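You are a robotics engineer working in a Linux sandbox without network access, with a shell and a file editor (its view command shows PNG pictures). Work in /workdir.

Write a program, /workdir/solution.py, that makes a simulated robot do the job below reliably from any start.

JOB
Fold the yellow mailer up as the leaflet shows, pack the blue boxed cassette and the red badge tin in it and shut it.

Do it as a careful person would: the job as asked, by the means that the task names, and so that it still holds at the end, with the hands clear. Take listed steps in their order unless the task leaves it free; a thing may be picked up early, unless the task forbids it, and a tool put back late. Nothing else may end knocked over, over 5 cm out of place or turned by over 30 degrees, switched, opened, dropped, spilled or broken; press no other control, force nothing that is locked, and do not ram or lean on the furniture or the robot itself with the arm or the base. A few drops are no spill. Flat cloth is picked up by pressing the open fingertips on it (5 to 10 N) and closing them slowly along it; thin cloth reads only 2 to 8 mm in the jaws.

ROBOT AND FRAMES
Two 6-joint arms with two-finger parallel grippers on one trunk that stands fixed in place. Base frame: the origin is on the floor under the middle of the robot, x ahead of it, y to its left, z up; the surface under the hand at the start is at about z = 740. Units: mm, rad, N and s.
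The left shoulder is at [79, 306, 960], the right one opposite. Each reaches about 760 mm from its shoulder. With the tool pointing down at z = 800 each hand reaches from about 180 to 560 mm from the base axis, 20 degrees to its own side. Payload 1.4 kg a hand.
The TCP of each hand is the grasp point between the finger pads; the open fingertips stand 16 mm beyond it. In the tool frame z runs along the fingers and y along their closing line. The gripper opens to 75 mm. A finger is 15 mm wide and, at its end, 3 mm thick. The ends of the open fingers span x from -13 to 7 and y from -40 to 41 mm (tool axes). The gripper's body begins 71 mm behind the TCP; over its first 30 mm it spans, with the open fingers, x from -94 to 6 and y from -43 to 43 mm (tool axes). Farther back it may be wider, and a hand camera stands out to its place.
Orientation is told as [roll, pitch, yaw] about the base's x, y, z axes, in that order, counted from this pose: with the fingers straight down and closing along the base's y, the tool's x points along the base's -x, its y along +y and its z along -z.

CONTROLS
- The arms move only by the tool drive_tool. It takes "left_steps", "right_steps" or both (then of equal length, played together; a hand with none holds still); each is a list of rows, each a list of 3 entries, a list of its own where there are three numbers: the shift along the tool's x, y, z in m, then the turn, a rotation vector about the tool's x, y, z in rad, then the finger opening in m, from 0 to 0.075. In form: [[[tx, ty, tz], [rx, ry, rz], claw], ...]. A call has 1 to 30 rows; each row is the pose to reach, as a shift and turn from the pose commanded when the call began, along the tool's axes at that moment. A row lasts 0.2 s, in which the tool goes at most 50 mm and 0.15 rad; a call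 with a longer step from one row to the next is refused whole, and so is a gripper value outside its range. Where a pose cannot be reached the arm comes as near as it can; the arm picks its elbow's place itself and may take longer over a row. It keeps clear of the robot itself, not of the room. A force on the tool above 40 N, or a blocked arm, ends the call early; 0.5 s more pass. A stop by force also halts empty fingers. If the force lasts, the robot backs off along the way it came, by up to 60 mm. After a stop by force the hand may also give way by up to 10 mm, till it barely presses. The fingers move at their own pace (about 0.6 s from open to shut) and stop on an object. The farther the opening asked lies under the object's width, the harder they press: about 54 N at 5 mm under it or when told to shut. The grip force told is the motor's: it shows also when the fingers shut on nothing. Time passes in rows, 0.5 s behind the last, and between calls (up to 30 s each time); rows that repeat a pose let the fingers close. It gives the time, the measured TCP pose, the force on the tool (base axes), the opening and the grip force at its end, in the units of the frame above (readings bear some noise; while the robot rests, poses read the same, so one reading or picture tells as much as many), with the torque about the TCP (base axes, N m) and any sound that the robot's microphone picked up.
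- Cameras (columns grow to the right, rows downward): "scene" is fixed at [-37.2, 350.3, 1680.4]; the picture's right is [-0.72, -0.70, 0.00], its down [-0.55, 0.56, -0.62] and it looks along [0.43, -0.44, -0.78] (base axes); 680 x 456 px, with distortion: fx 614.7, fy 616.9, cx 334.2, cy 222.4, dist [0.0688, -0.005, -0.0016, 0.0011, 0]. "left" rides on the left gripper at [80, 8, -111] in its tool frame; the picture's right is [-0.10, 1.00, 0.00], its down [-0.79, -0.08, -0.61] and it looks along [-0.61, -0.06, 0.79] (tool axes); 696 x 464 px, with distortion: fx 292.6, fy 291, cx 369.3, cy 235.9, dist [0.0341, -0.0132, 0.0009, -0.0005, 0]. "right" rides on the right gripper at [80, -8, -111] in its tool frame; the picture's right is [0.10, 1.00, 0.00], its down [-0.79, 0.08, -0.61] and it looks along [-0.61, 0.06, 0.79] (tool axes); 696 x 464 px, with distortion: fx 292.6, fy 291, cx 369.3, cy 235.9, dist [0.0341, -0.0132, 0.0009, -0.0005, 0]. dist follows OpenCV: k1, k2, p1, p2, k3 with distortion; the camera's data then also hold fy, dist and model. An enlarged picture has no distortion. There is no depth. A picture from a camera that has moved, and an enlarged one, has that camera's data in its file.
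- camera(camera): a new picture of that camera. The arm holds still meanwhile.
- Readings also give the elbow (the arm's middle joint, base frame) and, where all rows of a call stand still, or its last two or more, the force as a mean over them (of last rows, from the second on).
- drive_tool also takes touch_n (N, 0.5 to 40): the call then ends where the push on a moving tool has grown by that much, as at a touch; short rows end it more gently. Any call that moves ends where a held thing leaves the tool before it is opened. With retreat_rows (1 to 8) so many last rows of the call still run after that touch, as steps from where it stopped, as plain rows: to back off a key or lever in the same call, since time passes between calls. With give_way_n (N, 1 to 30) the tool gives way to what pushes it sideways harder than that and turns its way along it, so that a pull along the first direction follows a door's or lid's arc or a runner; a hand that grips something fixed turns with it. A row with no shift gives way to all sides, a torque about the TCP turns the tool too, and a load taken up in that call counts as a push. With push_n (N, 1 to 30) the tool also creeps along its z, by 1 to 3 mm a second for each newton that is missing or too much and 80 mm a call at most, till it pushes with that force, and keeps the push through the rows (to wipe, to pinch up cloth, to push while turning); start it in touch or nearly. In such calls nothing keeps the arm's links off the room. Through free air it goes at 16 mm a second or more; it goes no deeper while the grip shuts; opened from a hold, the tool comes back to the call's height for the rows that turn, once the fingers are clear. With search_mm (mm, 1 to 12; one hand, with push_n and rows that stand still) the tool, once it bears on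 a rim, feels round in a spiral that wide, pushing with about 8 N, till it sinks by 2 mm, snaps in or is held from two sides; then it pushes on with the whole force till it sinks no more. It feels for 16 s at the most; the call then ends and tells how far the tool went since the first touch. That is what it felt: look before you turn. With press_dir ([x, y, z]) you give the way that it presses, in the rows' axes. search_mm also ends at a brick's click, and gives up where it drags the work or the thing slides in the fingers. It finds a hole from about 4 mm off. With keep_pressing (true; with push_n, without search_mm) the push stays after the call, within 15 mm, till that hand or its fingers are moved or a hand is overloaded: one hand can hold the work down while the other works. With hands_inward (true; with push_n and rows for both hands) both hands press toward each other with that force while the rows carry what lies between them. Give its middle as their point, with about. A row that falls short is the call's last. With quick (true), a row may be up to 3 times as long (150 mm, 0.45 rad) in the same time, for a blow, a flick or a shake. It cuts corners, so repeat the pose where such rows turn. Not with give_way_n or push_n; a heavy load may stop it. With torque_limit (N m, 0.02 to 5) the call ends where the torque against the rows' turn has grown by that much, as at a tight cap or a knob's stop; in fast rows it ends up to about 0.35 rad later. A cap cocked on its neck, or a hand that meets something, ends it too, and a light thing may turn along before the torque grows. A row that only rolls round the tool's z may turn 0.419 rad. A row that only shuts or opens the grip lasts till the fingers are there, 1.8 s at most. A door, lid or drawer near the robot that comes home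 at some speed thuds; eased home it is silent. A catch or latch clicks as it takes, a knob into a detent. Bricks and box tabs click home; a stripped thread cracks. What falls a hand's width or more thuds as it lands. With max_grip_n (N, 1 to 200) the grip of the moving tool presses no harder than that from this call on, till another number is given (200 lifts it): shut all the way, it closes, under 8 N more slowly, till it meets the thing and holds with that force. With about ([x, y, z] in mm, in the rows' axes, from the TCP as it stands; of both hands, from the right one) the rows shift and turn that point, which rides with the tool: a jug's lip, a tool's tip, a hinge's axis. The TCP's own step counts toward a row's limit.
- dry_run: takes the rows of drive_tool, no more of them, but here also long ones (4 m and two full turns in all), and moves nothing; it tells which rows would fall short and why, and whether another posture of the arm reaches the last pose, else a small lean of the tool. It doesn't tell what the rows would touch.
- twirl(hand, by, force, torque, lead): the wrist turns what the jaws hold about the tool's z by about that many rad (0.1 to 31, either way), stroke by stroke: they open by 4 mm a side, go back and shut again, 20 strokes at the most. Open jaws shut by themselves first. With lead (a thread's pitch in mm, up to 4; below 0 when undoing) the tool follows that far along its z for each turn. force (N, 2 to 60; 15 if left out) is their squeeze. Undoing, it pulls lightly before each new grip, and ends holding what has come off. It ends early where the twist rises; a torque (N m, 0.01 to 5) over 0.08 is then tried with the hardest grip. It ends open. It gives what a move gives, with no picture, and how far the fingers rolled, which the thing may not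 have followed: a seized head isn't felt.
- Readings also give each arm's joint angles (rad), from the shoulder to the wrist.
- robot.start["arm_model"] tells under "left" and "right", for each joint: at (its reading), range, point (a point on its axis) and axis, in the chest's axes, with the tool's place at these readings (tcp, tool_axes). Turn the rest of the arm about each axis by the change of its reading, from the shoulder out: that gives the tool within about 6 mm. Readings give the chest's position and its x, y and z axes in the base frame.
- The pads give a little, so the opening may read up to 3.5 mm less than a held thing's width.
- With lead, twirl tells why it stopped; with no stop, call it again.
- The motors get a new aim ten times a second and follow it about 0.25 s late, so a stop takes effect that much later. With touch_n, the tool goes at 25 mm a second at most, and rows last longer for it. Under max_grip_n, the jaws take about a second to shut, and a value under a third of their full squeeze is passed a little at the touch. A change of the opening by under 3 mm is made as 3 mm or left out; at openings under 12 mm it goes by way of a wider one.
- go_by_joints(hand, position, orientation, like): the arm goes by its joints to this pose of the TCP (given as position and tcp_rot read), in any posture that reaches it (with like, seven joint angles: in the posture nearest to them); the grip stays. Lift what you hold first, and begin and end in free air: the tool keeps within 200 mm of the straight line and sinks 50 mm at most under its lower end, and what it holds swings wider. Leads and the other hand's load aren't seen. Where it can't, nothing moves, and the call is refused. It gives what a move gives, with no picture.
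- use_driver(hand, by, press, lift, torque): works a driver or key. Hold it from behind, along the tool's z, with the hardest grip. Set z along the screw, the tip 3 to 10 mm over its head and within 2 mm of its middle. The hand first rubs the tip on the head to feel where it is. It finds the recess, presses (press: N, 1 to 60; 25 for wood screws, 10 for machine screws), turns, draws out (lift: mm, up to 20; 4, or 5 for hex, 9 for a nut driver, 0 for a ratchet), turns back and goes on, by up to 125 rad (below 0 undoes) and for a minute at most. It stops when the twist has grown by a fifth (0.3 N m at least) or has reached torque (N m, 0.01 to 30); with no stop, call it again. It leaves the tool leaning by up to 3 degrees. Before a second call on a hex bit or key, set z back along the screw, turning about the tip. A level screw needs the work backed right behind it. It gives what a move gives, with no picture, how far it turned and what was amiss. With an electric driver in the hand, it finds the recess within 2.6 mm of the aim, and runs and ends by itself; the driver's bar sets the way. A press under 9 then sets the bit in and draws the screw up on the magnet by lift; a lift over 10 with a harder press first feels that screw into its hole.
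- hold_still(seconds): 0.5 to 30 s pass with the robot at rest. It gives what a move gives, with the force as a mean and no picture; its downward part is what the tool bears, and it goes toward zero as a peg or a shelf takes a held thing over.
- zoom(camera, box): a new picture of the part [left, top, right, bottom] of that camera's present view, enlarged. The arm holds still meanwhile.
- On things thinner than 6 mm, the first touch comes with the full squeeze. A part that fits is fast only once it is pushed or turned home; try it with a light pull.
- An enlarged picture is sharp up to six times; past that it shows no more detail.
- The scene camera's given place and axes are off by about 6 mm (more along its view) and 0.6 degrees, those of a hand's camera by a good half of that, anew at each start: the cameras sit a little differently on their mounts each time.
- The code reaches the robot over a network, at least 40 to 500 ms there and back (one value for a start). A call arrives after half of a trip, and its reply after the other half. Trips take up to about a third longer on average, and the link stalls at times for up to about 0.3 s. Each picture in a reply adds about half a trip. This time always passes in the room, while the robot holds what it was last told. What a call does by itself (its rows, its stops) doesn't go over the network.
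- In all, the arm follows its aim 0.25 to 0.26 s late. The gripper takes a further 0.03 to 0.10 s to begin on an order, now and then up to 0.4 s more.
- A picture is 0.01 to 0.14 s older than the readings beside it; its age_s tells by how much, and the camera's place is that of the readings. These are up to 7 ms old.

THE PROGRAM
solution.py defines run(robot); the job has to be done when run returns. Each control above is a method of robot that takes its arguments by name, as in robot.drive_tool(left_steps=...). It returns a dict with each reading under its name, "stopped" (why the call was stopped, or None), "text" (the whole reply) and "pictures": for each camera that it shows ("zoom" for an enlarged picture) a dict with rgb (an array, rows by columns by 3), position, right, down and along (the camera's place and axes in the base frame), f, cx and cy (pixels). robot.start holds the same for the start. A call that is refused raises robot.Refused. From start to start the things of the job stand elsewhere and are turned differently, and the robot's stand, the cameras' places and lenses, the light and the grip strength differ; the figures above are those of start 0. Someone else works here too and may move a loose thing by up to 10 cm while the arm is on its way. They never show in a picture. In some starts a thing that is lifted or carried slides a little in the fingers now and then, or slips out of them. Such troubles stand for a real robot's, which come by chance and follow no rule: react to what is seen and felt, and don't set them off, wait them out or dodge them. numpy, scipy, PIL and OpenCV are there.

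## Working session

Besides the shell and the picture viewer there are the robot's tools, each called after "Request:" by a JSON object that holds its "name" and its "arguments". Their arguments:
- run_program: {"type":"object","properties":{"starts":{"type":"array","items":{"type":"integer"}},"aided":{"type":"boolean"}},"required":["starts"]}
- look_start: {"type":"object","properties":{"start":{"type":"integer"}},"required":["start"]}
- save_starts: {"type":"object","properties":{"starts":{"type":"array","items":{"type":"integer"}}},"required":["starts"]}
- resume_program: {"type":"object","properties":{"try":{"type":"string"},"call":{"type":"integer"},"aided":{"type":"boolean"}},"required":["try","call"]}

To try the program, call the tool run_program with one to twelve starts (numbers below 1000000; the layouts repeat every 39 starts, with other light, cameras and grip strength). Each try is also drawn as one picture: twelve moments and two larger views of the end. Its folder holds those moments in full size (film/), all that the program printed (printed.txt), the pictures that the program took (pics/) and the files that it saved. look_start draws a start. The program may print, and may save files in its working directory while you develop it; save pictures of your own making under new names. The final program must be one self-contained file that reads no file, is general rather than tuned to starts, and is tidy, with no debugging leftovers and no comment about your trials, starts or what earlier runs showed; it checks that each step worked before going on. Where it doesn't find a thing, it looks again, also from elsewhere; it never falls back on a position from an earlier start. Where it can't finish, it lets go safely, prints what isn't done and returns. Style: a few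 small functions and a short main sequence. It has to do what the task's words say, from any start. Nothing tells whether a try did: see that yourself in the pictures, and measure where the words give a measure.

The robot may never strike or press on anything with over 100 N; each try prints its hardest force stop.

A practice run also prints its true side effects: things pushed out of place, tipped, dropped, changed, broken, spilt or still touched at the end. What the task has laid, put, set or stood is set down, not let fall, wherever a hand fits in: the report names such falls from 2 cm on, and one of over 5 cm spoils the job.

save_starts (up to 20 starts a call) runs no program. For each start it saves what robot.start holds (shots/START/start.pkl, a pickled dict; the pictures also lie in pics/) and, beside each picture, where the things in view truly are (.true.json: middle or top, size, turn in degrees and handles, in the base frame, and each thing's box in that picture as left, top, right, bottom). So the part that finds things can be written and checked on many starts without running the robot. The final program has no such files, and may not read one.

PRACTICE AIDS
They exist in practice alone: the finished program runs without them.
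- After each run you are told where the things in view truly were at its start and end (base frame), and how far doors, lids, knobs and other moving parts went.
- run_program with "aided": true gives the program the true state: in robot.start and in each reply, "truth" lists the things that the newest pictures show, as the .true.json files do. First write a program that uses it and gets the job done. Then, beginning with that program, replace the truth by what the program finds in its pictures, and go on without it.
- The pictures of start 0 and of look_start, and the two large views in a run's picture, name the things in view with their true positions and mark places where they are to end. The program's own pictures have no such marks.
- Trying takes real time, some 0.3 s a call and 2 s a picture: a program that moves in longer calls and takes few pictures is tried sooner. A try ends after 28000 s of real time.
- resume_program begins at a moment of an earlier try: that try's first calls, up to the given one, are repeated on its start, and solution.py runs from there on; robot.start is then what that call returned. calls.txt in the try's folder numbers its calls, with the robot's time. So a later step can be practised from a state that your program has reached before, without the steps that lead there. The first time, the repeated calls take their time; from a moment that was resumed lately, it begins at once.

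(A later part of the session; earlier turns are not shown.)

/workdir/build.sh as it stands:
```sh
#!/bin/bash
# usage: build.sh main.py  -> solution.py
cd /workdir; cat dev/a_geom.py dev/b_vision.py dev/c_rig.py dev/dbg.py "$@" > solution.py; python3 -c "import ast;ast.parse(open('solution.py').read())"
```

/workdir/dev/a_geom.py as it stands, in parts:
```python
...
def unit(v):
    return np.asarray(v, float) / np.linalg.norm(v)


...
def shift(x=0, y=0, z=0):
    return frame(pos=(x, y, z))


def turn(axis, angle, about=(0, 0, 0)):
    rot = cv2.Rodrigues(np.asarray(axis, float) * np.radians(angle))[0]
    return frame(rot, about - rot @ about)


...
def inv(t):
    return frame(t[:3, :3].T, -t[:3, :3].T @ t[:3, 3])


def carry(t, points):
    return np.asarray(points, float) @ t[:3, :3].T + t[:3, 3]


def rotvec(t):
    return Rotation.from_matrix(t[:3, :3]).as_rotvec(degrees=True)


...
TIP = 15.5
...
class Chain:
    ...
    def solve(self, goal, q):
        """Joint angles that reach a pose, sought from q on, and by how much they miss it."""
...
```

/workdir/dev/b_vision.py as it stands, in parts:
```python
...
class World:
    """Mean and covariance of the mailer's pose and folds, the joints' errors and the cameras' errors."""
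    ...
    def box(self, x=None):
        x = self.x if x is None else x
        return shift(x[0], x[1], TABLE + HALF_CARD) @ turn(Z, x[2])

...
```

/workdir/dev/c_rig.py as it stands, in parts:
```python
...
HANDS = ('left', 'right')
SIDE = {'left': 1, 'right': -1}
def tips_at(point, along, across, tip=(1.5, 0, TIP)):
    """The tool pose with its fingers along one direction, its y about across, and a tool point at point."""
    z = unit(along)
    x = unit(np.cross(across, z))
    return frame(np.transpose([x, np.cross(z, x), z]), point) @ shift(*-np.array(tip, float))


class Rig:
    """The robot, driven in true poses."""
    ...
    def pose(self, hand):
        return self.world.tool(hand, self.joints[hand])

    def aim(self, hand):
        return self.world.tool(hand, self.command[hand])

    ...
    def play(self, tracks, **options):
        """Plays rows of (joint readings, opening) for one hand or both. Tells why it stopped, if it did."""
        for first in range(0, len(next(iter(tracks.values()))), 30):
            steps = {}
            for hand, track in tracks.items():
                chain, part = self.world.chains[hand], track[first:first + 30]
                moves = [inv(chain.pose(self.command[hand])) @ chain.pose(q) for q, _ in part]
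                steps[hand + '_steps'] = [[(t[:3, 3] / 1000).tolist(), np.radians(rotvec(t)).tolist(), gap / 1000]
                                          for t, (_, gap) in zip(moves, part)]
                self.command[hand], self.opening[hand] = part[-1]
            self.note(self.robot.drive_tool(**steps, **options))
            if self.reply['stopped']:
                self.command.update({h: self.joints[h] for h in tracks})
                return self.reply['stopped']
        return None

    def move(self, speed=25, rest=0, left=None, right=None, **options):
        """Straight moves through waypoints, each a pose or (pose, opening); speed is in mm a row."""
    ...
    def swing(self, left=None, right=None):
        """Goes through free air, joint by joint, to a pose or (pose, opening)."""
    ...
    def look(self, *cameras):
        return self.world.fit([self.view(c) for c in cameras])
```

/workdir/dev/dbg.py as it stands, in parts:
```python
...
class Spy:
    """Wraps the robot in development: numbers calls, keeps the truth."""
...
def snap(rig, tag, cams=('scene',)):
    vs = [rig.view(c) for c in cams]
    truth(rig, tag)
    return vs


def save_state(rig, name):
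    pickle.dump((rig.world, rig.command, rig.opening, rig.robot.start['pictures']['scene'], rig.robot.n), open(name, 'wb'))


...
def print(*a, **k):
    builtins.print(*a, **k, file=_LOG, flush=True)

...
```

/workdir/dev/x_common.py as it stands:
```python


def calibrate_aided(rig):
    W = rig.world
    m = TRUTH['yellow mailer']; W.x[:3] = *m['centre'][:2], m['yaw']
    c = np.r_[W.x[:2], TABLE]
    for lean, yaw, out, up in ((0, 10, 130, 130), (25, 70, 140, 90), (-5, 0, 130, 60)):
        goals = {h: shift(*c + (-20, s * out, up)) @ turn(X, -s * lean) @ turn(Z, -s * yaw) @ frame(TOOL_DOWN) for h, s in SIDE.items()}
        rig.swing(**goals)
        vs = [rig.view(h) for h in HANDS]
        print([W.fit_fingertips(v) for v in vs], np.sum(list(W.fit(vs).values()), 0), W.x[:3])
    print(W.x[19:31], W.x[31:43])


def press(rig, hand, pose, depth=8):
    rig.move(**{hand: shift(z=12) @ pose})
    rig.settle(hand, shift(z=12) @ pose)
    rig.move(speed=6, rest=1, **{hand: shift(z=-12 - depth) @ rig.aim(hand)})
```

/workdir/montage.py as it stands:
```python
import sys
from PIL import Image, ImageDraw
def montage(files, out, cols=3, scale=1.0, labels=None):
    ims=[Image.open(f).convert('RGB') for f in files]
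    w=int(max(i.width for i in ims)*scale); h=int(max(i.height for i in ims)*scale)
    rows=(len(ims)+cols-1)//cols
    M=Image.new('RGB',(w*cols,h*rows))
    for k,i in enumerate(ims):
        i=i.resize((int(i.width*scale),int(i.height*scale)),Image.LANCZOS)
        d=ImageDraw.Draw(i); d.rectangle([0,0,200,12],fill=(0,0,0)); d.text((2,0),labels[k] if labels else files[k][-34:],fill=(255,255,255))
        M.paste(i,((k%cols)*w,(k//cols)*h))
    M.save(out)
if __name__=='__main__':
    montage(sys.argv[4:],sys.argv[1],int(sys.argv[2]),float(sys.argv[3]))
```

View /workdir/start0/pics/000_scene.png

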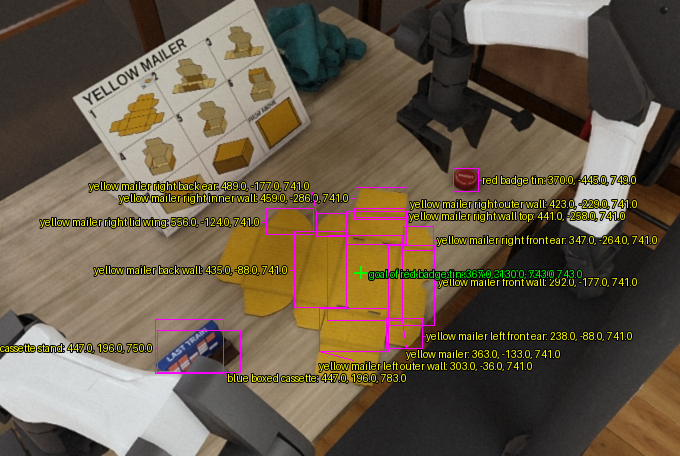

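```bash
cd /workdir && ls runs/011_start3 runs/011_start3/* shots/3 shots/3/pics pics && cat runs/011_start3/log.txt && cat runs/011_start3/printed.txt | tail -30; nproc; free -g; python3 -c "import mujoco" ; pip list 2>/dev/null | head -50
```

```text
runs/011_start3/calls.txt
runs/011_start3/film.png
runs/011_start3/fit001.jpg
runs/011_start3/fit001.pkl
runs/011_start3/fit002.jpg
runs/011_start3/fit002.pkl
runs/011_start3/fit003.jpg
runs/011_start3/fit003.pkl
runs/011_start3/log.txt
runs/011_start3/printed.txt
runs/011_start3/solution.py

pics:

runs/011_start3:
calls.txt
film
film.png
fit001.jpg
fit001.pkl
fit002.jpg
fit002.pkl
fit003.jpg
fit003.pkl
log.txt
pics
printed.txt
solution.py

runs/011_start3/film:
00_0s.png
01_5s.png
02_19s.png
03_24s.png
04_29s.png
05_35s.png
06_48s.png
07_54s.png
08_74s.png
09_80s.png
10_90s.png
11_95s.png

runs/011_start3/pics:
000_left.json
000_left.png
000_right.json
000_right.png
000_scene.json
000_scene.png
002_left.json
002_left.png
003_right.json
003_right.png
005_left.json
005_left.png
006_right.json
006_right.png
009_left.json
009_left.png
010_right.json
010_right.png
027_left.json
027_left.png
029_left.json
029_left.png
032_left.json
032_left.png
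034_left.json
034_left.png
036_left.json
036_left.png
038_left.json
038_left.png
041_left.json
041_left.png
043_left.json
043_left.png
045_left.json
045_left.png
048_left.json
048_left.png
050_left.json
050_left.png
053_left.json
053_left.png
056_left.json
056_left.png
058_left.json
058_left.png
059_zoom.json
059_zoom.png
062_left.json
062_left.png
073_right.json
073_right.png
081_right.json
081_right.png

shots/3:
pics
start.pkl

shots/3/pics:
000_left.json
000_left.png
000_left.true.json
000_right.json
000_right.png
000_right.true.json
000_scene.json
000_scene.png
000_scene.true.json
[True, False] [570 676] [361.   26.9 -85.8]
[False, True] [587 684] [358.4  29.3 -86.6]
[True, True] [207 416] [359.   29.4 -86.6]
[-0.5  0.1  0.1  2.  -0.3  0.7 -0.7 -1.4  1.5 -0.  -0.5 -0.3] [ 1.  -0.4  0.5  0.5  2.3  0.8  2.1 -2.2 -2.2 -0.2  0.3 -0.1]
[14] hold | l tip [-143.2  -89.4   79.1] aim [-140.  -90.   80.] dr 0.8 F [ 1.5  3.3 -1.7] g 74.9 | r tip [26.8 28.9  2.8] aim [29.1 30.4 -5.5] dr 1.7 F [ 5.  -4.  10.9] g 0.0
[20] down tip [ -44.7 -119.6    1.3] aim [ -43.2 -116.2   -3.1] F [-3.7 -2.6 12.4]
[21] in tip [ -46.  -117.6    1.2] aim [ -45. -102.   -1.] F [-1.6 -7.9  8.8]
[22] 10 tip [ -49.2 -110.2    5.8] aim [ -45.  -101.3    8.3] F [-0.5 -3.2 -4.6]
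[23]  TRUTH {'front wall': 1.4} [([370.0, 34.0, 742.0], -89.0, 0)]
[24] 20 tip [ -45.  -100.8   13.6] aim [-45.  -99.1  16.4] F [ 0.7 -0.7 -3.8]
[25]  TRUTH {'front wall': 1.2} [([370.0, 34.0, 741.0], -89.0, 0)]
[26] 30 tip [-44.6 -97.6  21.3] aim [-45.  -95.6  24. ] F [ 0.7 -0.4 -3.8]
[27]  TRUTH {'front wall': 1.2} [([370.0, 34.0, 741.0], -89.0, 0)]
[28] 40 tip [-44.5 -91.3  26.5] aim [-45.  -89.2  29.6] F [-0.3 -0.4 -4.3]
[29]  TRUTH {'front wall': 1.2} [([370.0, 34.0, 741.0], -89.0, 0)]
[30] 50 tip [-44.8 -84.3  31.1] aim [-45.  -82.3  33.7] F [-1.  -1.5 -2.3]
[31]  TRUTH {'front wall': 1.2} [([370.0, 34.0, 741.0], -89.0, 0)]
[32] 60 tip [-44.3 -77.5  36.2] aim [-45.  -76.   38.1] F [-0.1 -1.5 -2.9]
[33]  TRUTH {'front wall': 1.2} [([370.0, 34.0, 741.0], -89.0, 0)]
[34] 75 tip [-47.1 -68.3  41. ] aim [-45.  -65.4  42.5] F [ 4.5  3.9 -2.3]
[35]  TRUTH {'front wall': 1.2} [([370.0, 34.0, 741.0], -89.0, 0)]
[37] released TRUTH {'front wall': 1.2} [([370.0, 34.0, 741.0], -89.0, 0)]
[38] 90 tip [-46.6 -57.6  41.6] aim [-45. -54.  44.] F [ 6.3  3.5 -2.3]
[39]  TRUTH {'front wall': 1.2} [([370.0, 34.0, 741.0], -89.0, 0)]
[41] released TRUTH {'front wall': 1.2} [([370.0, 34.0, 741.0], -89.0, 0)]
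[42] 110 tip [-46.4 -41.2  39.4] aim [-45.  -39.   41.3] F [-0.2  0.2  3.4]
[43]  TRUTH {'front wall': 1.2} [([370.0, 34.0, 741.0], -89.0, 0)]
[45] released TRUTH {'front wall': 1.2} [([370.0, 34.0, 741.0], -89.0, 0)]
   [46] drive_tool: None | left hand out of reach, approached as far as the arm can: row 27 (row 27: the arm would meet the robot's body; short by 1.0 mm and 0.07 rad)
[46] 130 tip [-45.4 -29.8  30.7] aim [-45.  -25.7  33.7] F [ 0.4 -0.4  3.7]
[47]  TRUTH {'front wall': 1.2} [([370.0, 34.0, 741.0], -89.0, 0)]
[49] released TRUTH {'front wall': 1.2} [([370.0, 34.0, 741.0], -89.0, 0)]
[50] x TRUTH {'front wall': 1.2} [([370.0, 34.0, 741.0], -89.0, 0)]
[52] later TRUTH {'front wall': 1.2} [([370.0, 34.0, 741.0], -89.0, 0)]
[59] hold | l tip [-201.3  -55.4  130.1] aim [-200.  -60.  130.] dr 3.7 F [ 0.9  4.2 -1.4] g 74.9 | r tip [120.4  -0.3   2.4] aim [120.2   0.5  -3. ] dr 0.5 F [ 0.6 -0.4  9.8] g 0.0
[60] dragged | l tip [-201.2  -55.5  130.1] aim [-200.  -60.  130.] dr 3.7 F [ 1.   3.2 -1.8] g 74.9 | r tip [143.1  -0.8   2.2] aim [160.2  -1.8  -3. ] dr 4.5 F [-5.6  3.8  7. ] g 0.0
[61] drag TRUTH {'front wall': 1.1} [([369.0, 18.0, 741.0], -88.0, 0)]
[66] hold | l tip [-201.4  -55.6  130.2] aim [-200.  -60.  130.] dr 3.7 F [ 0.8  2.4 -1. ] g 74.9 | r tip [50.1  8.2  2.9] aim [49.4  8.7 -3.1] dr 0.6 F [-0.9  2.4  7.7] g 74.6
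[67] twisted | l tip [-201.3  -55.6  130.2] aim [-200.  -60.  130.] dr 3.7 F [ 0.2  2.3 -0.8] g 74.9 | r tip [48.5 10.4  2.6] aim [48.7  8.9 -3.1] dr 1.6 F [-3.4  6.7 10.8] g 74.6
[68] twist TRUTH {'front wall': 1.0} [([368.0, 10.0, 741.0], -88.0, 0)]
2
               total        used        free      shared  buff/cache   available
Mem:               3           0           3           0           0           3
Swap:              0           0           0
```

```bash
cd /workdir && ls runs/002_start0/pics runs/003_start0/pics runs/004_start2/pics runs/005_start10/pics | grep -v json | tr '\n' ' '; python3 -V; python3 -c "import numpy, scipy, cv2; print(numpy.__version__, scipy.__version__, cv2.__version__)"; cat shots/3/pics/000_scene.true.json | head -c 5000
```

```text
runs/002_start0/pics: 000_left.png 000_right.png 000_scene.png 001_zoom.png 002_zoom.png 003_zoom.png 004_zoom.png 005_zoom.png 006_zoom.png 007_zoom.png  runs/003_start0/pics: 000_left.png 000_right.png 000_scene.png 004_right.png 005_zoom.png 008_zoom.png 010_zoom.png  runs/004_start2/pics: 000_left.png 000_right.png 000_scene.png 006_zoom.png 009_zoom.png 013_zoom.png 016_zoom.png 020_zoom.png 024_zoom.png  runs/005_start10/pics: 000_left.png 000_right.png 000_scene.png 001_zoom.png 002_zoom.png 003_zoom.png Python 3.13.15
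2.3.5 1.16.1 4.12.0
{"time_s": 0.0, "things": [{"name": "yellow mailer", "centre": [367.0, 29.0, 741.0], "size": [166.0, 108.0, 3.0], "yaw": -87.0, "tilt": 0, "foot_top_z": [740.0, 743.0], "box": [217, 226, 337, 311]}, {"name": "blue boxed cassette", "centre": [410.0, 371.0, 783.0], "size": [109.0, 70.0, 17.0], "yaw": -91.0, "tilt": 90, "foot_top_z": [748.0, 818.0], "box": [187, 115, 223, 173]}, {"name": "yellow mailer inside", "top": [371.0, 29.0, 743.0], "size": [122.0, 81.0], "yaw": -87.0}, {"name": "red badge tin", "centre": [366.0, -248.0, 749.0], "size": [50.0, 50.0, 18.0], "yaw": -176.0, "tilt": 0, "foot_top_z": [740.0, 758.0], "box": [367, 361, 408, 403]}, {"name": "yellow mailer right front ear", "centre": [289.0, -79.0, 741.0], "handles": [[294.0, -97.0, 741.0]], "moves": "turns", "axis": [-1.0, -0.05, 0.0], "pivot": [286.0, -55.0, 741.0], "now": -0.0, "shut_open": [90.0, 0.0], "box": [236, 310, 289, 344]}, {"name": "yellow mailer front wall", "centre": [283.0, 25.0, 741.0], "moves": "turns", "axis": [-0.05, 1.0, 0.0], "pivot": [313.0, 26.0, 741.0], "now": 0.0, "shut_open": [90.0, 0.0], "box": [182, 251, 273, 329]}, {"name": "yellow mailer left front ear", "centre": [279.0, 128.0, 741.0], "handles": [[282.0, 147.0, 741.0]], "moves": "turns", "axis": [1.0, 0.05, 0.0], "pivot": [278.0, 104.0, 741.0], "now": -0.0, "shut_open": [90.0, 0.0], "box": [177, 237, 216, 265]}, {"name": "yellow mailer right outer wall", "centre": [372.0, -85.0, 741.0], "moves": "turns", "axis": [-1.0, -0.05, 0.0], "pivot": [371.0, -55.0, 741.0], "now": -0.0, "shut_open": [90.0, 0.0], "box": [274, 279, 364, 337]}, {"name": "yellow mailer left wall top", "centre": [360.0, 176.0, 741.0], "moves": "turns", "axis": [1.0, 0.05, 0.0], "pivot": [360.0, 173.0, 741.0], "now": 0.0, "shut_open": [90.0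, 0.0], "box": [199, 208, 255, 231]}, {"name": "yellow mailer right wall top", "centre": [374.0, -119.0, 741.0], "moves": "turns", "axis": [-1.0, -0.05, 0.0], "pivot": [374.0, -115.0, 741.0], "now": 0.0, "shut_open": [90.0, 0.0], "box": [301, 303, 364, 338]}, {"name": "yellow mailer left inner wall", "centre": [358.0, 210.0, 741.0], "handles": [[357.0, 232.0, 741.0]], "moves": "turns", "axis": [1.0, 0.05, 0.0], "pivot": [360.0, 180.0, 741.0], "now": 0.0, "shut_open": [90.0, 0.0], "box": [185, 193, 254, 230]}, {"name": "yellow mailer left outer wall", "centre": [361.0, 143.0, 741.0], "moves": "turns", "axis": [1.0, 0.05, 0.0], "pivot": [363.0, 112.0, 741.0], "now": -0.0, "shut_open": [90.0, 0.0], "box": [199, 209, 276, 250]}, {"name": "yellow mailer right inner wall", "centre": [376.0, -152.0, 741.0], "handles": [[377.0, -175.0, 741.0]], "moves": "turns", "axis": [-1.0, -0.05, 0.0], "pivot": [374.0, -122.0, 741.0], "now": 0.0, "shut_open": [90.0, 0.0], "box": [303, 305, 390, 366]}, {"name": "yellow mailer left back ear", "centre": [445.0, 136.0, 741.0], "handles": [[440.0, 154.0, 741.0]], "moves": "turns", "axis": [1.0, 0.05, 0.0], "pivot": [448.0, 113.0, 741.0], "now": 0.0, "shut_open": [90.0, 0.0], "box": [265, 204, 306, 227]}, {"name": "yellow mailer right back ear", "centre": [455.0, -71.0, 741.0], "handles": [[452.0, -89.0, 741.0]], "moves": "turns", "axis": [-1.0, -0.05, 0.0], "pivot": [456.0, -47.0, 741.0], "now": 0.0, "shut_open": [90.0, 0.0], "box": [337, 263, 379, 296]}, {"name": "yellow mailer back wall", "centre": [451.0, 33.0, 741.0], "moves": "turns", "axis": [0.05, -1.0, 0.0], "pivot": [421.0, 31.0, 741.0], "now": -0.0, "shut_open": [90.0, 0.0], "box": [277, 214, 367, 278]}]}
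```

```bash
cd /workdir && python3 montage.py /tmp/m.png 3 0.7 runs/002_start0/pics/00[1-6]_zoom.png && python3 -c "
from PIL import Image; print(Image.open('/tmp/m.png').size)"
```

```text
(1425, 636)
```

View /tmp/m.png

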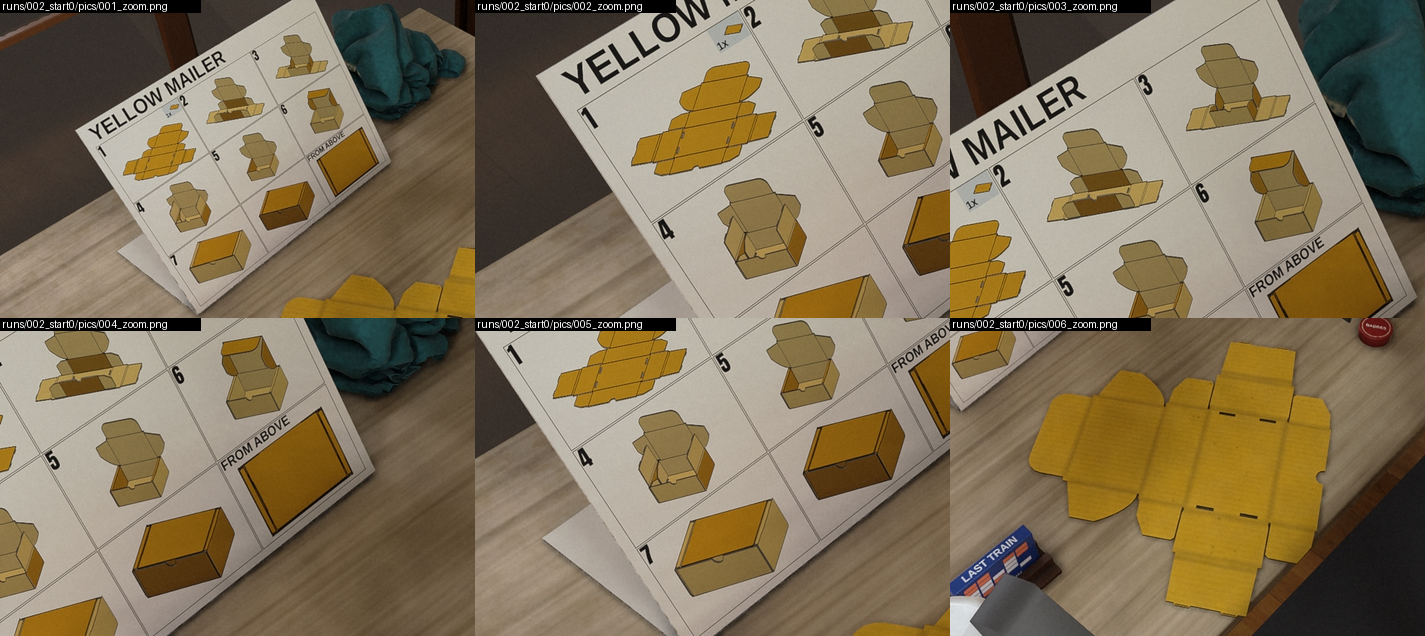

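```bash
cd /workdir && cat > /tmp/s1.py <<'E'
import pickle, json, glob, numpy as np
np.set_printoptions(suppress=True, precision=2, linewidth=200)
s=pickle.load(open('shots/3/start.pkl','rb'))
for h in ('left','right'):
    m=s['arm_model'][h]
    for j in range(7): print(h,j,np.degrees(m['at'][j]).round(1),np.degrees(m['range'][j]).round(0),np.array(m['point'][j]),np.array(m['axis'][j]))
    print(m['tcp'],m['tool_axes'])
for k in list(range(20)):
    T={}
    for kk in (k,k+39):
        for f in glob.glob(f'shots/{kk}/pics/*.true.json'):
            if kk==k or True:
                for t in json.load(open(f))['things']: T.setdefault((kk,t['name']),t)
    g=lambda n,kk=k: T.get((kk,n))
    m=g('yellow mailer'); c=g('blue boxed cassette'); t=g('red badge tin')
    f=lambda t: (t['centre'][:2],t['yaw']) if t else None
    print(k,f(m),f(c),f(t), '| alt', f(g('yellow mailer',k+39)), f(g('blue boxed cassette',k+39)), sorted({n for (_,n) in T if 'mailer' not in n}-{'blue boxed cassette','red badge tin','cassette stand'}))
E
python3 /tmp/s1.py
```

```text
left 0 25.4 [-148.  173.] [ 60.  300.  -40.9] [ 0.  0. -1.]
left 1 6.4 [-88. 118.] [ 78.1 291.4   0. ] [0.43 0.9  0.  ]
left 2 0.0 [0. 0.] [ 78.1 291.4   0. ] [0. 0. 0.]
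left 3 89.3 [  2. 175.] [104.9 278.7 262.3] [0.43 0.9  0.  ]
left 4 83.9 [-88.  88.] [330.5 171.5 297.5] [0.43 0.9  0.  ]
left 5 89.5 [  2. 178.] [366.6 154.4 223.8] [ 0.9  -0.43  0.01]
left 6 24.9 [-118.  118.] [331.  171.  188.2] [-0.    0.01  1.  ]
[287.3, 170.1, 57.1] [[-1.0, 0.0083, -0.0026], [0.0084, 0.9999, -0.0098], [0.0025, -0.0098, -0.9999]]
right 0 43.2 [-148.  173.] [  60.  -300.   -40.9] [0. 0. 1.]
right 1 15.4 [-88. 118.] [  74.6 -286.3    0. ] [-0.68  0.73  0.  ]
right 2 0.0 [0. 0.] [  74.6 -286.3    0. ] [0. 0. 0.]
right 3 81.8 [  2. 175.] [ 125.5 -238.4  254.6] [-0.68  0.73  0.  ]
right 4 82.4 [-88.  88.] [308.1 -66.9 283.4] [-0.68  0.73  0.  ]
right 5 89.5 [  2. 178.] [337.3 -39.5 209.7] [-0.73 -0.68 -0.01]
right 6 42.6 [-118.  118.] [308.5 -66.1 174.1] [-0.    0.01 -1.  ]
[264.5, -65.0, 43.2] [[-0.9999, -0.0108, 0.0004], [-0.0108, 0.9999, 0.0118], [-0.0005, 0.0118, -0.9999]]
0 ([363.0, -133.0], -58.0) ([447.0, 196.0], -91.0) ([370.0, -445.0], -152.0) | alt ([363.0, -133.0], -58.0) ([447.0, 196.0], -91.0) ['order slip']
1 ([380.0, -99.0], -87.0) ([346.0, 243.0], -89.0) ([313.0, -359.0], 164.0) | alt ([380.0, -99.0], -87.0) ([346.0, 243.0], -89.0) []
2 ([376.0, 76.0], -71.0) ([451.0, 380.0], -90.0) ([403.0, -278.0], 153.0) | alt ([376.0, 76.0], -71.0) ([451.0, 380.0], -90.0) ['order slip']
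3 ([367.0, 29.0], -87.0) ([410.0, 371.0], -91.0) ([366.0, -248.0], -176.0) | alt ([367.0, 29.0], -87.0) ([410.0, 371.0], -91.0) []
4 ([367.0, -10.0], -101.0) ([406.0, 311.0], -90.0) ([371.0, -336.0], 162.0) | alt ([367.0, -10.0], -101.0) ([406.0, 311.0], -90.0) []
5 ([405.0, -147.0], -15.0) ([447.0, 256.0], -90.0) ([368.0, -365.0], 144.0) | alt ([405.0, -147.0], -15.0) ([447.0, 256.0], -90.0) ['order slip']
6 ([462.0, -41.0], -73.0) ([520.0, 282.0], -92.0) ([484.0, -416.0], -170.0) | alt ([462.0, -41.0], -73.0) ([520.0, 282.0], -92.0) ['order slip']
7 ([464.0, 51.0], -108.0) ([552.0, 429.0], -91.0) ([472.0, -216.0], -176.0) | alt ([463.0, 51.0], -108.0) ([552.0, 429.0], -91.0) []
8 ([365.0, -71.0], -120.0) ([392.0, 234.0], -87.0) ([362.0, -399.0], -165.0) | alt ([365.0, -71.0], -120.0) ([392.0, 234.0], -87.0) []
9 ([363.0, 49.0], -86.0) ([443.0, 321.0], -93.0) ([386.0, -299.0], 174.0) | alt ([363.0, 49.0], -86.0) ([443.0, 321.0], -93.0) ['order slip']
10 ([455.0, -43.0], -44.0) ([530.0, 365.0], -88.0) ([460.0, -258.0], 168.0) | alt ([455.0, -43.0], -44.0) ([530.0, 365.0], -88.0) []
11 ([430.0, 15.0], -125.0) ([484.0, 333.0], -92.0) ([458.0, -343.0], 165.0) | alt ([430.0, 15.0], -125.0) ([484.0, 333.0], -92.0) []
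12 ([349.0, 81.0], -126.0) ([390.0, 349.0], -87.0) ([408.0, -276.0], 169.0) | alt ([349.0, 81.0], -126.0) ([390.0, 349.0], -87.0) []
13 ([407.0, 22.0], -157.0) ([438.0, 248.0], -88.0) ([407.0, -373.0], -175.0) | alt ([407.0, 22.0], -157.0) ([438.0, 248.0], -88.0) ['order slip']
14 ([394.0, -43.0], -81.0) ([457.0, 252.0], -89.0) ([470.0, -392.0], -168.0) | alt ([394.0, -43.0], -81.0) ([457.0, 252.0], -89.0) []
15 ([406.0, -122.0], 36.0) ([392.0, 268.0], -90.0) ([368.0, -374.0], -173.0) | alt ([406.0, -122.0], 36.0) ([392.0, 268.0], -90.0) []
16 ([447.0, 15.0], -74.0) ([453.0, 312.0], -89.0) ([429.0, -327.0], 153.0) | alt ([447.0, 15.0], -74.0) ([453.0, 312.0], -89.0) []
17 ([438.0, 22.0], 37.0) ([420.0, 410.0], -90.0) ([420.0, -220.0], 177.0) | alt ([438.0, 22.0], 37.0) ([420.0, 410.0], -90.0) []
18 ([389.0, -47.0], -106.0) ([413.0, 271.0], -92.0) ([386.0, -360.0], 164.0) | alt ([389.0, -47.0], -106.0) ([413.0, 271.0], -92.0) []
19 ([392.0, 98.0], -156.0) ([422.0, 346.0], -88.0) ([379.0, -292.0], 176.0) | alt ([392.0, 98.0], -156.0) ([422.0, 346.0], -88.0) []
```

```bash
cd /workdir
cat > dev/off.py <<'E'
"""offline helpers: exec the dev modules, load a start"""
import pickle, sys
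for f in ('a_geom','b_vision','c_rig'):
    exec(open(f'/workdir/dev/{f}.py').read())
np.set_printoptions(suppress=True, precision=1, linewidth=220)
def load(k): return pickle.load(open(f'/workdir/shots/{k}/start.pkl','rb'))
def lean_dir(x=0, y=0): return unit((np.tan(np.radians(x)), np.tan(np.radians(y)), -1))
E
cat > /tmp/r1.py <<'E'
exec(open('/workdir/dev/off.py').read())
W=World(load(3)); W.x[:3]=367,29,-87
B=W.box()
for hand in HANDS:
  ch=W.chains[hand]
  for flip in (1,-1):
    for pitch in (0,20,35):
        out=[]
        for roll in (0,30,50,65):
            s=-SIDE[hand]
            p=B@turn(X,-roll,(0,-48,1.4))@tips_at((s*35,-48,1.4),lean_dir(-s*pitch,0),flip*Y,(1.5,flip*37.5,TIP))
            q,m=ch.solve(p,ch.zero); out.append(f'{q.round()} {m:.0f}')
        print(hand,flip,pitch,(B[:3,:3].T@p[:3,0]).round(1),*out)
E
python3 /tmp/r1.py
```

```text
left 1 0 [-1.  0.  0.] [ 52.  37. 110.  33.  90. -35.] 0 [ 41.  54.  80.  69.  69. -50.] 0 [ 37.  78.  41.  88.  61. -62.] 13 [ 34.  96.   2.  88.  57. -72.] 36
left 1 20 [-0.9 -0.3 -0.1] [ 45.  26. 129.  10.  77. -40.] 0 [ 34.  43.  99.  49.  56. -51.] 0 [ 30.  63.  71.  81.  47. -62.] 0 [ 27.  81.  36.  88.  43. -71.] 36
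left 1 35 [-0.8 -0.5 -0.2] [ 39.  22. 142.  -9.  65. -43.] 0 [ 29.  38. 112.  34.  45. -50.] 0 [ 25.  56.  87.  66.  37. -60.] 0 [ 23.  74.  62.  88.  33. -71.] 6
left -1 0 [ 1. -0.  0.] [ 42.  26. 130.  24.  90. 118.] 17 [ 31.  45.  99.  62.  74. 118.] 2 [ 27.  64.  73.  88.  68. 110.] 1 [ 25.  89.  17.  88.  65. 103.] 43
left -1 20 [0.9 0.3 0.1] [ 32.  25. 144.  -1.  74. 118.] 8 [ 24.  40. 115.  43.  59. 117.] 0 [ 20.  56.  92.  72.  53. 109.] 0 [ 19.  71.  73.  88.  51. 102.] 7
left -1 35 [0.8 0.5 0.2] [ 25.  32. 150. -20.  60. 118.] 4 [ 19.  40. 125.  28.  47. 116.] 0 [ 16.  54. 105.  59.  42. 109.] 0 [ 15.  66.  89.  82.  39. 102.] 0
right 1 0 [-1.  0.  0.] [ 47.  32. 119.  29.  90. 118.] 16 [ 38.  52.  85.  69.  73. 118.] 3 [ 34.  74.  50.  88.  67. 111.] 11 [ 32.  95.   7.  88.  64. 104.] 35
right 1 20 [-0.9  0.3  0.1] [ 39.  30. 134.   4.  74. 118.] 9 [ 31.  45. 103.  48.  58. 118.] 1 [ 28.  63.  78.  79.  52. 110.] 0 [ 26.  81.  50.  88.  49. 103.] 18
right 1 35 [-0.8  0.5  0.2] [ 33.  35. 141. -15.  60. 118.] 6 [ 27.  44. 115.  32.  46. 118.] 1 [ 24.  59.  93.  64.  40. 111.] 0 [ 23.  72.  75.  88.  37. 104.] 1
right -1 0 [ 1. -0.  0.] [ 57.  43.  98.  39.  90. -36.] 0 [ 47.  64.  60.  78.  70. -50.] 0 [ 43.  94.   2.  88.  61. -62.] 19 [ 40.  79.  38.  86.  56. -68.] 35
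right -1 20 [ 0.9 -0.3 -0.1] [ 50.  32. 119.  15.  77. -41.] 0 [ 40.  51.  85.  56.  56. -51.] 0 [ 36.  74.  48.  88.  47. -61.] 4 [ 34.  97.   4.  88.  43. -70.] 29
right -1 35 [ 0.8 -0.5 -0.2] [ 44.  28. 131.  -4.  65. -43.] 0 [ 35.  44. 100.  39.  45. -49.] 0 [ 32.  64.  71.  73.  36. -59.] 0 [ 30.  91.  19.  88.  32. -68.] 28
```

```bash
cd /workdir && python3 - <<'E'
import re
s=open('dev/c_rig.py').read()
s=s.replace("""            if self.reply['stopped']:
                self.command.update({h: self.joints[h] for h in tracks})
                return self.reply['stopped']
""","""            short = [h for h in tracks if f'{h} hand out of reach' in self.reply['text']]
            if self.reply['stopped'] or short:
                self.command.update({h: self.joints[h] for h in (tracks if self.reply['stopped'] else short)})
                return self.reply['stopped'] or 'out of reach'
""")
open('dev/c_rig.py','w').write(s)
E
cat >> dev/x_common.py <<'E'


def lean_dir(x=0, y=0):
    return unit((np.tan(np.radians(x)), np.tan(np.radians(y)), -1))


def st(rig, hand, tag):
    B = inv(rig.world.box()); g = rig.gaps[hand] / 2
    print(f'[{rig.robot.n}]', tag, 'tips', carry(B @ rig.pose(hand), [(1.5, -g, TIP), (1.5, g, TIP)]).ravel(), 'aim-pose', carry(B @ rig.aim(hand), (0, 0, TIP)) - carry(B @ rig.pose(hand), (0, 0, TIP)),
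          'rot', rotvec(B @ rig.aim(hand) @ inv(B @ rig.pose(hand))), 'F', B[:3, :3] @ rig.reply[hand + '_ft_force'], 'gap', rig.gaps[hand], rig.reply[hand + '_grasp_force'])
E
cat > dev/x2.py <<'E'


def run(robot):
    rig = Rig(Spy(robot)); W = rig.world
    calibrate_aided(rig)
    B = W.box(); h = 'left'
    def pinch(roll, gap, z=0):
        return shift(z=z) @ B @ turn(X, -roll, (0, -48, 1.4)) @ tips_at((-35, -48, 1.4), lean_dir(20), Y, (1.5, gap / 2, TIP))
    rig.swing(right=B @ tips_at((170, -20, 130), -Z, -X), left=pinch(-1.5, 75, 50))
    rig.look('left'); print(W.x[:3]); B = W.box()
    press(rig, h, pinch(-1.5, 75), 4); st(rig, h, 'down'); snap(rig, '', (h,))
    rig.move(rest=7, max_grip_n=7, left=(pinch(-1.5, 67, -5), 55)); st(rig, h, 'closed'); snap(rig, '', (h,))
    for roll in (8, 20, 35, 50):
        rig.move(speed=5, left=pinch(roll, 66, -5)); st(rig, h, roll); snap(rig, '', (h,))
    rig.move(rest=3, left=(pinch(50, 75, 3), 75)); st(rig, h, 'opened'); snap(rig, 'released', (h, 'scene'))
    save_state(rig, 'state.pkl')
E
./build.sh dev/x_common.py dev/x2.py
```

```text
(no output)
```

Request:
{"name": "run_program", "arguments": {"starts": [3], "aided": true}}

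```text
start 3: the program crashed; ended at 29 s after 29 calls; force stops 0; side effects: tape mailer is still touched; picture: runs/012_start3/film.png
truly, at the start (base frame, mm): yellow mailer middle [367.0, 29.0, 741.0], turned -87.0 degrees; blue boxed cassette middle [410.0, 371.0, 783.0], turned -91.0 degrees; yellow mailer inside top [371.0, 29.0, 743.0], turned -87.0 degrees; red badge tin middle [366.0, -248.0, 749.0], turned -176.0 degrees; yellow mailer right front ear middle [289.0, -79.0, 741.0], turned to -0.0 degrees (shut 90.0, open 0.0); yellow mailer front wall middle [283.0, 25.0, 741.0], turned to 0.0 degrees (shut 90.0, open 0.0); yellow mailer left front ear middle [279.0, 128.0, 741.0], turned to -0.0 degrees (shut 90.0, open 0.0); yellow mailer right outer wall middle [372.0, -85.0, 741.0], turned to -0.0 degrees (shut 90.0, open 0.0); yellow mailer left wall top middle [360.0, 176.0, 741.0], turned to 0.0 degrees (shut 90.0, open 0.0); yellow mailer right wall top middle [374.0, -119.0, 741.0], turned to 0.0 degrees (shut 90.0, open 0.0); yellow mailer left inner wall middle [358.0, 210.0, 741.0], turned to 0.0 degrees (shut 90.0, open 0.0); yellow mailer left outer wall middle [361.0, 143.0, 741.0], turned to -0.0 degrees (shut 90.0, open 0.0); yellow mailer right inner wall middle [376.0, -152.0, 741.0], turned to 0.0 degrees (shut 90.0, open 0.0); yellow mailer left back ear middle [445.0, 136.0, 741.0], turned to 0.0 degrees (shut 90.0, open 0.0); yellow mailer right back ear middle [455.0, -71.0, 741.0], turned to 0.0 degrees (shut 90.0, open 0.0); yellow mailer back wall middle [451.0, 33.0, 741.0], turned to -0.0 degrees (shut 90.0, open 0.0)
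truly, at the end (base frame, mm): yellow mailer middle [363.0, 27.0, 741.0], turned -87.0 degrees; yellow mailer inside top [367.0, 28.0, 743.0], turned -87.0 degrees; red badge tin middle [366.0, -248.0, 749.0], turned -176.0 degrees; yellow mailer front wall middle [279.0, 23.0, 742.0], turned to 0.6 degrees (shut 90.0, open 0.0); yellow mailer left front ear middle [274.0, 126.0, 742.0], turned to 0.0 degrees (shut 90.0, open 0.0); yellow mailer left outer wall middle [357.0, 141.0, 742.0], turned to 0.0 degrees (shut 90.0, open 0.0); yellow mailer right inner wall middle [374.0, -153.0, 742.0], turned to -0.0 degrees (shut 90.0, open 0.0); yellow mailer right wall top middle [372.0, -120.0, 742.0], turned to -0.0 degrees (shut 90.0, open 0.0); yellow mailer right outer wall middle [370.0, -86.0, 742.0], turned to 0.0 degrees (shut 90.0, open 0.0); yellow mailer back wall middle [448.0, 32.0, 742.0], turned to 0.0 degrees (shut 90.0, open 0.0); yellow mailer right front ear middle [286.0, -81.0, 742.0], turned to 0.0 degrees (shut 90.0, open 0.0); yellow mailer left back ear middle [440.0, 136.0, 742.0], turned to 0.0 degrees (shut 90.0, open 0.0); yellow mailer right back ear middle [452.0, -71.0, 742.0], turned to 0.0 degrees (shut 90.0, open 0.0); yellow mailer lid middle [531.0, 37.0, 742.0], turned to -0.0 degrees (shut 90.0, open 0.0); yellow mailer left lid wing middle [526.0, 131.0, 742.0], turned to 0.0 degrees (shut 90.0, open 0.0); yellow mailer right lid wing middle [536.0, -57.0, 742.0], turned to 0.0 degrees (shut 90.0, open 0.0)
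truly, parts that move: yellow mailer right front ear turns from 90 (shut) to 0 (open) degrees: -0 at the start, -0 to -0 on the way, 0 at the end; yellow mailer front wall turns from 90 (shut) to 0 (open) degrees: 0 at the start, 0 to 11 on the way, 0.6 at the end; yellow mailer left front ear turns from 90 (shut) to 0 (open) degrees: -0 at the start, -0 to -0 on the way, 0 at the end; yellow mailer right outer wall turns from 90 (shut) to 0 (open) degrees: -0 at the start, -0 to -0 on the way, 0 at the end; yellow mailer left wall top turns from 90 (shut) to 0 (open) degrees: 0 at the start, 0 to 0 on the way, -0 at the end; yellow mailer right wall top turns from 90 (shut) to 0 (open) degrees: 0 at the start, 0 to 0 on the way, -0 at the end; yellow mailer left inner wall turns from 90 (shut) to 0 (open) degrees: 0 at the start, 0 to 0 on the way, -0 at the end; yellow mailer left outer wall turns from 90 (shut) to 0 (open) degrees: -0 at the start, -0 to -0 on the way, 0 at the end
Traceback (most recent call last):
  File "solution.py", line 701, in run
    save_state(rig, 'state.pkl')
    ~~~~~~~~~~^^^^^^^^^^^^^^^^^^
  File "solution.py", line 635, in save_state
    pickle.dump((rig.world, rig.command, rig.opening, rig.robot.start['pictures']['scene'], rig.robot.n), open(name, 'wb'))
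    ~~~~~~~~~~~^^^^^^^^^^^^^^^^^^^^^^^^^^^^^^^^^^^^^^^^^^^^^^^^^^^^^^^^^^^^^^^^^^^^^^^^^^^^^^^^^^^^^^^^^^^^^^^^^^^^^^^^^^^^
_pickle.PicklingError: Can't pickle <class '<run_path>.World'>: import of module '<run_path>' failed
```

```bash
cd /workdir && cat runs/012_start3/log.txt; ls runs/012_start3/pics | grep png | tr '\n' ' '; python3 montage.py /tmp/m.png 3 0.7 runs/012_start3/pics/0{16,18,20,22,24,26}_left.png
```

```text
[True, False] [568 677] [360.9  26.9 -85.8]
[False, True] [579 685] [358.5  29.5 -86.6]
[True, True] [209 417] [358.8  29.8 -86.7]
[-0.6  0.   0.2  2.1 -0.3  0.7 -0.6 -1.4  1.5 -0.  -0.5 -0.3] [ 1.  -0.4  0.6  0.4  2.3  1.   2.1 -2.1 -2.2 -0.2  0.3 -0.1]
[358.5  30.9 -86.7]
[15] down tips [ -38.  -122.7    0.6  -38.9  -48.6    2.8] aim-pose [ 6.  -0.4 -4.9] rot [-0.2 -1.8 -0.7] F [-5.8 -7.3 29.5] gap 74.2 0.0
[16]  TRUTH {} [([367.0, 29.0, 741.0], -87.0, 0)]
[17] closed tips [ -38.9 -115.3   -0.2  -40.   -48.5    1.8] aim-pose [ 4.5  0.4 -5.2] rot [-0.2 -1.1 -1. ] F [-2.  -7.3 30.9] gap 66.9 6.4
[18]  TRUTH {} [([367.0, 29.0, 741.0], -87.0, 0)]
[19] 8 tips [ -38.1 -113.4   12.1  -38.9  -47.4    3.5] aim-pose [ 3.5 -0.3 -6.8] rot [-0.5 -1.2 -0.6] F [-3.7 -6.5 27.9] gap 66.6 4.7
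[20]  TRUTH {'front wall': 11.0} [([367.0, 29.0, 741.0], -87.0, 0)]
[21] 20 tips [ -35.7 -101.    22.4  -36.9  -49.5    3.9] aim-pose [ 1.3 -3.8 -5.5] rot [-0.2 -1.  -1. ] F [-2.9 -0.8 16.3] gap 54.7 0.0
[22]  TRUTH {'front wall': 0.6} [([366.0, 28.0, 742.0], -87.0, 0)]
[23] 35 tips [-36.9 -95.1  35.7 -38.3 -50.2   4.4] aim-pose [ 2.6 -2.4 -4.7] rot [-0.2 -1.1 -1.1] F [-1.7 -0.6 10.6] gap 54.7 0.1
[24]  TRUTH {'front wall': 0.6} [([366.0, 28.0, 742.0], -87.0, 0)]
[25] 50 tips [-36.3 -87.1  47.2 -37.7 -51.8   5.1] aim-pose [ 2.   0.2 -4.4] rot [ 0.1 -1.5 -0.5] F [-3.6 -4.   5.7] gap 55.0 0.0
[26]  TRUTH {'front wall': 0.6} [([364.0, 28.0, 741.0], -87.0, 0)]
[27] opened tips [-35.3 -98.2  65.3 -37.3 -52.2   6.6] aim-pose [ 1.3  3.1 -2.8] rot [ 1.9 -1.2 -1. ] F [ 2.5  7.3 -0.9] gap 74.6 0.1
[29] released TRUTH {'front wall': 0.6} [([363.0, 27.0, 741.0], -87.0, 0)]
000_left.png 000_right.png 000_scene.png 002_left.png 003_right.png 005_left.png 006_right.png 009_left.png 010_right.png 012_left.png 018_left.png 021_left.png 023_left.png 025_left.png 028_left.png 030_left.png 032_left.png 033_zoom.png Traceback (most recent call last):
  File "/workdir/montage.py", line 14, in <module>
    montage(sys.argv[4:],sys.argv[1],int(sys.argv[2]),float(sys.argv[3]))
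    ~~~~~~~^^^^^^^^^^^^^^^^^^^^^^^^^^^^^^^^^^^^^^^^^^^^^^^^^^^^^^^^^^^^^^
  File "/workdir/montage.py", line 4, in montage
    ims=[Image.open(f).convert('RGB') for f in files]
         ~~~~~~~~~~^^^
    fp = builtins.open(filename, "rb")
FileNotFoundError: [Errno 2] No such file or directory: 'runs/012_start3/pics/016_left.png'
```

```bash
cd /workdir && python3 montage.py /tmp/m.png 2 1 runs/012_start3/pics/0{18,21,23,25}_left.png
```

```text
(no output)
```

View /tmp/m.png

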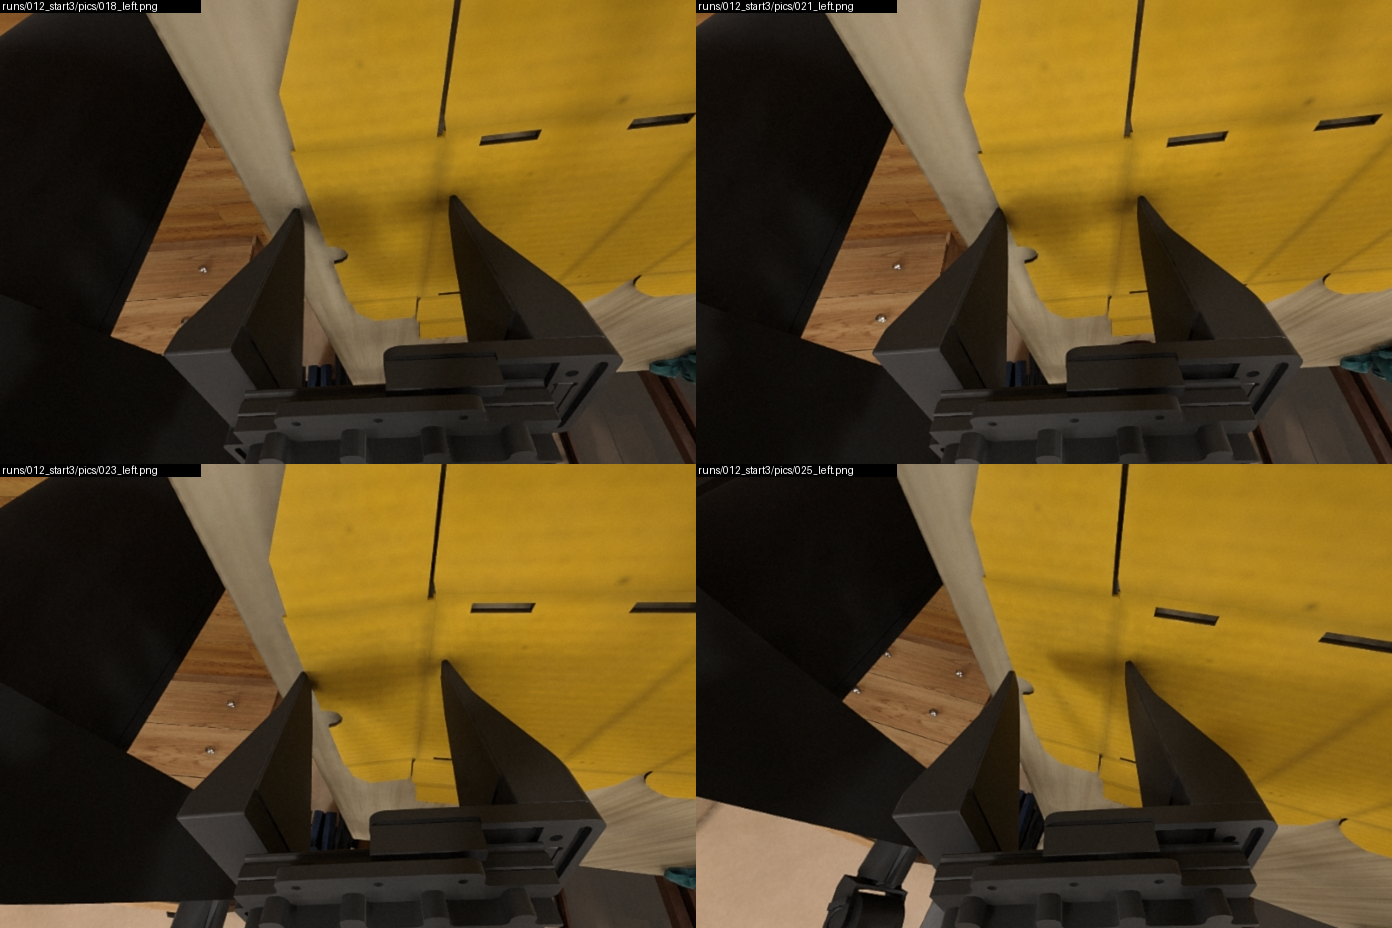

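```bash
cd /workdir && python3 - <<'E'
s=open('dev/dbg.py').read()
s=s.replace("""    pickle.dump((rig.world, rig.command, rig.opening, rig.robot.start['pictures']['scene'], rig.robot.n), open(name, 'wb'))""",
"""    pickle.dump(({k: v for k, v in rig.world.__dict__.items() if k != 'chains'}, rig.command, rig.opening, rig.robot.n), open(name, 'wb'))""")
s+='''

_play = Rig.play
MOVES = []
def _p(self, tracks, **o):
    out = _play(self, tracks, **o)
    if _LOG:
        with open('moves.pkl', 'ab') as f:
            pickle.dump(dict(n=self.robot.n, out=out, opts=o, command=dict(self.command), joints=dict(self.joints), raw={k: v for k, v in self.reply.items() if k not in ('pictures', 'truth')}, moved=list(tracks)), f)
    return out
Rig.play = _p
'''
open('dev/dbg.py','w').write(s)
E
cat > dev/x2.py <<'E'


def pinch_lift(rig, h, crease, out, width, lean, grip, bias=1.5, depth=3, rolls=(15, 30, 45)):
    W = rig.world
    out = np.array(out, float); axis = np.cross(out, Z)
    pivot = np.array(crease) - 6 * out + 1.4 * Z
    def pinch(roll, gap, flip, z=0):
        return shift(z=z) @ W.box() @ turn(axis, roll, pivot) @ tips_at(pivot, lean, -flip * out, (1.5, flip * gap / 2, TIP))
    ch = W.chains[h]
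    def margin(f):
        q, m = ch.solve(pinch(20, 66, f), ch.zero)
        return min((q - ch.limits[0]).min(), (ch.limits[1] - q).min()) - m
    f = max((1, -1), key=margin); print('flip', f, margin(f))
    rig.swing(**{h: (pinch(-bias, 75, f, 50), 75)})
    rig.look(h); print(W.x[:3])
    press(rig, h, pinch(-bias, 75, f), depth); st(rig, h, 'down')
    rig.move(rest=6, max_grip_n=grip, **{h: (pinch(-bias, width + 6, f, -depth), width - 8)}); st(rig, h, 'closed')
    for roll in rolls:
        rig.move(speed=5, **{h: [pinch(r, width + 5, f, -depth) for r in (roll - 10, roll - 5, roll)]}); st(rig, h, roll); snap(rig, '', (h,))
    rig.move(rest=3, **{h: (pinch(rolls[-1], 75, f, 3), 75)}); st(rig, h, 'opened'); snap(rig, 'released', (h,))
    rig.move(**{h: shift(z=70) @ rig.aim(h)})


def run(robot):
    rig = Rig(Spy(robot)); W = rig.world
    calibrate_aided(rig)
    B = W.box()
    rig.swing(right=B @ tips_at((220, -20, 130), -Z, -X))
    pinch_lift(rig, 'left', (-35, -54, 0), -Y, 61.5, lean_dir(0), 14)
    pinch_lift(rig, 'left', (-151, 0, 0), -X, 59.5, lean_dir(0), 20)
    rig.swing(left=B @ tips_at((-220, -20, 200), -Z, -X))
    pinch_lift(rig, 'right', (151, 0, 0), X, 59.5, lean_dir(0), 10)
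    B = W.box()
    rig.move(right=(B @ tips_at((30, 20, 60), -Z, -X), 0))
    rig.move(right=B @ tips_at((30, 20, 10), -Z, -X))
    rig.move(right=rig.aim('right'), rest=10, push_n=8); st(rig, 'right', 'push'); print(rig.reply['text'])
    rig.move(right=rig.aim('right'), rest=3); st(rig, 'right', 'stay')
    rig.move(right=shift(z=40) @ rig.aim('right'), rest=2); st(rig, 'right', 'up')
    print(rig.robot.dry_run(right_steps=[[[0, 0, 0.0], [0, 0, 0], 0]])['text'])
    print(rig.robot.dry_run(right_steps=[[[0, 0, -2.0], [0, 0, 0], 0]])['text'])
    rig.move(right=shift(z=-60) @ rig.aim('right'), touch_n=3); st(rig, 'right', 'touch'); print(rig.reply['text'])
    rig.move(right=shift(z=40) @ rig.aim('right'), rest=2); st(rig, 'right', 'up')
E
./build.sh dev/x_common.py dev/x2.py
```

```text
(no output)
```

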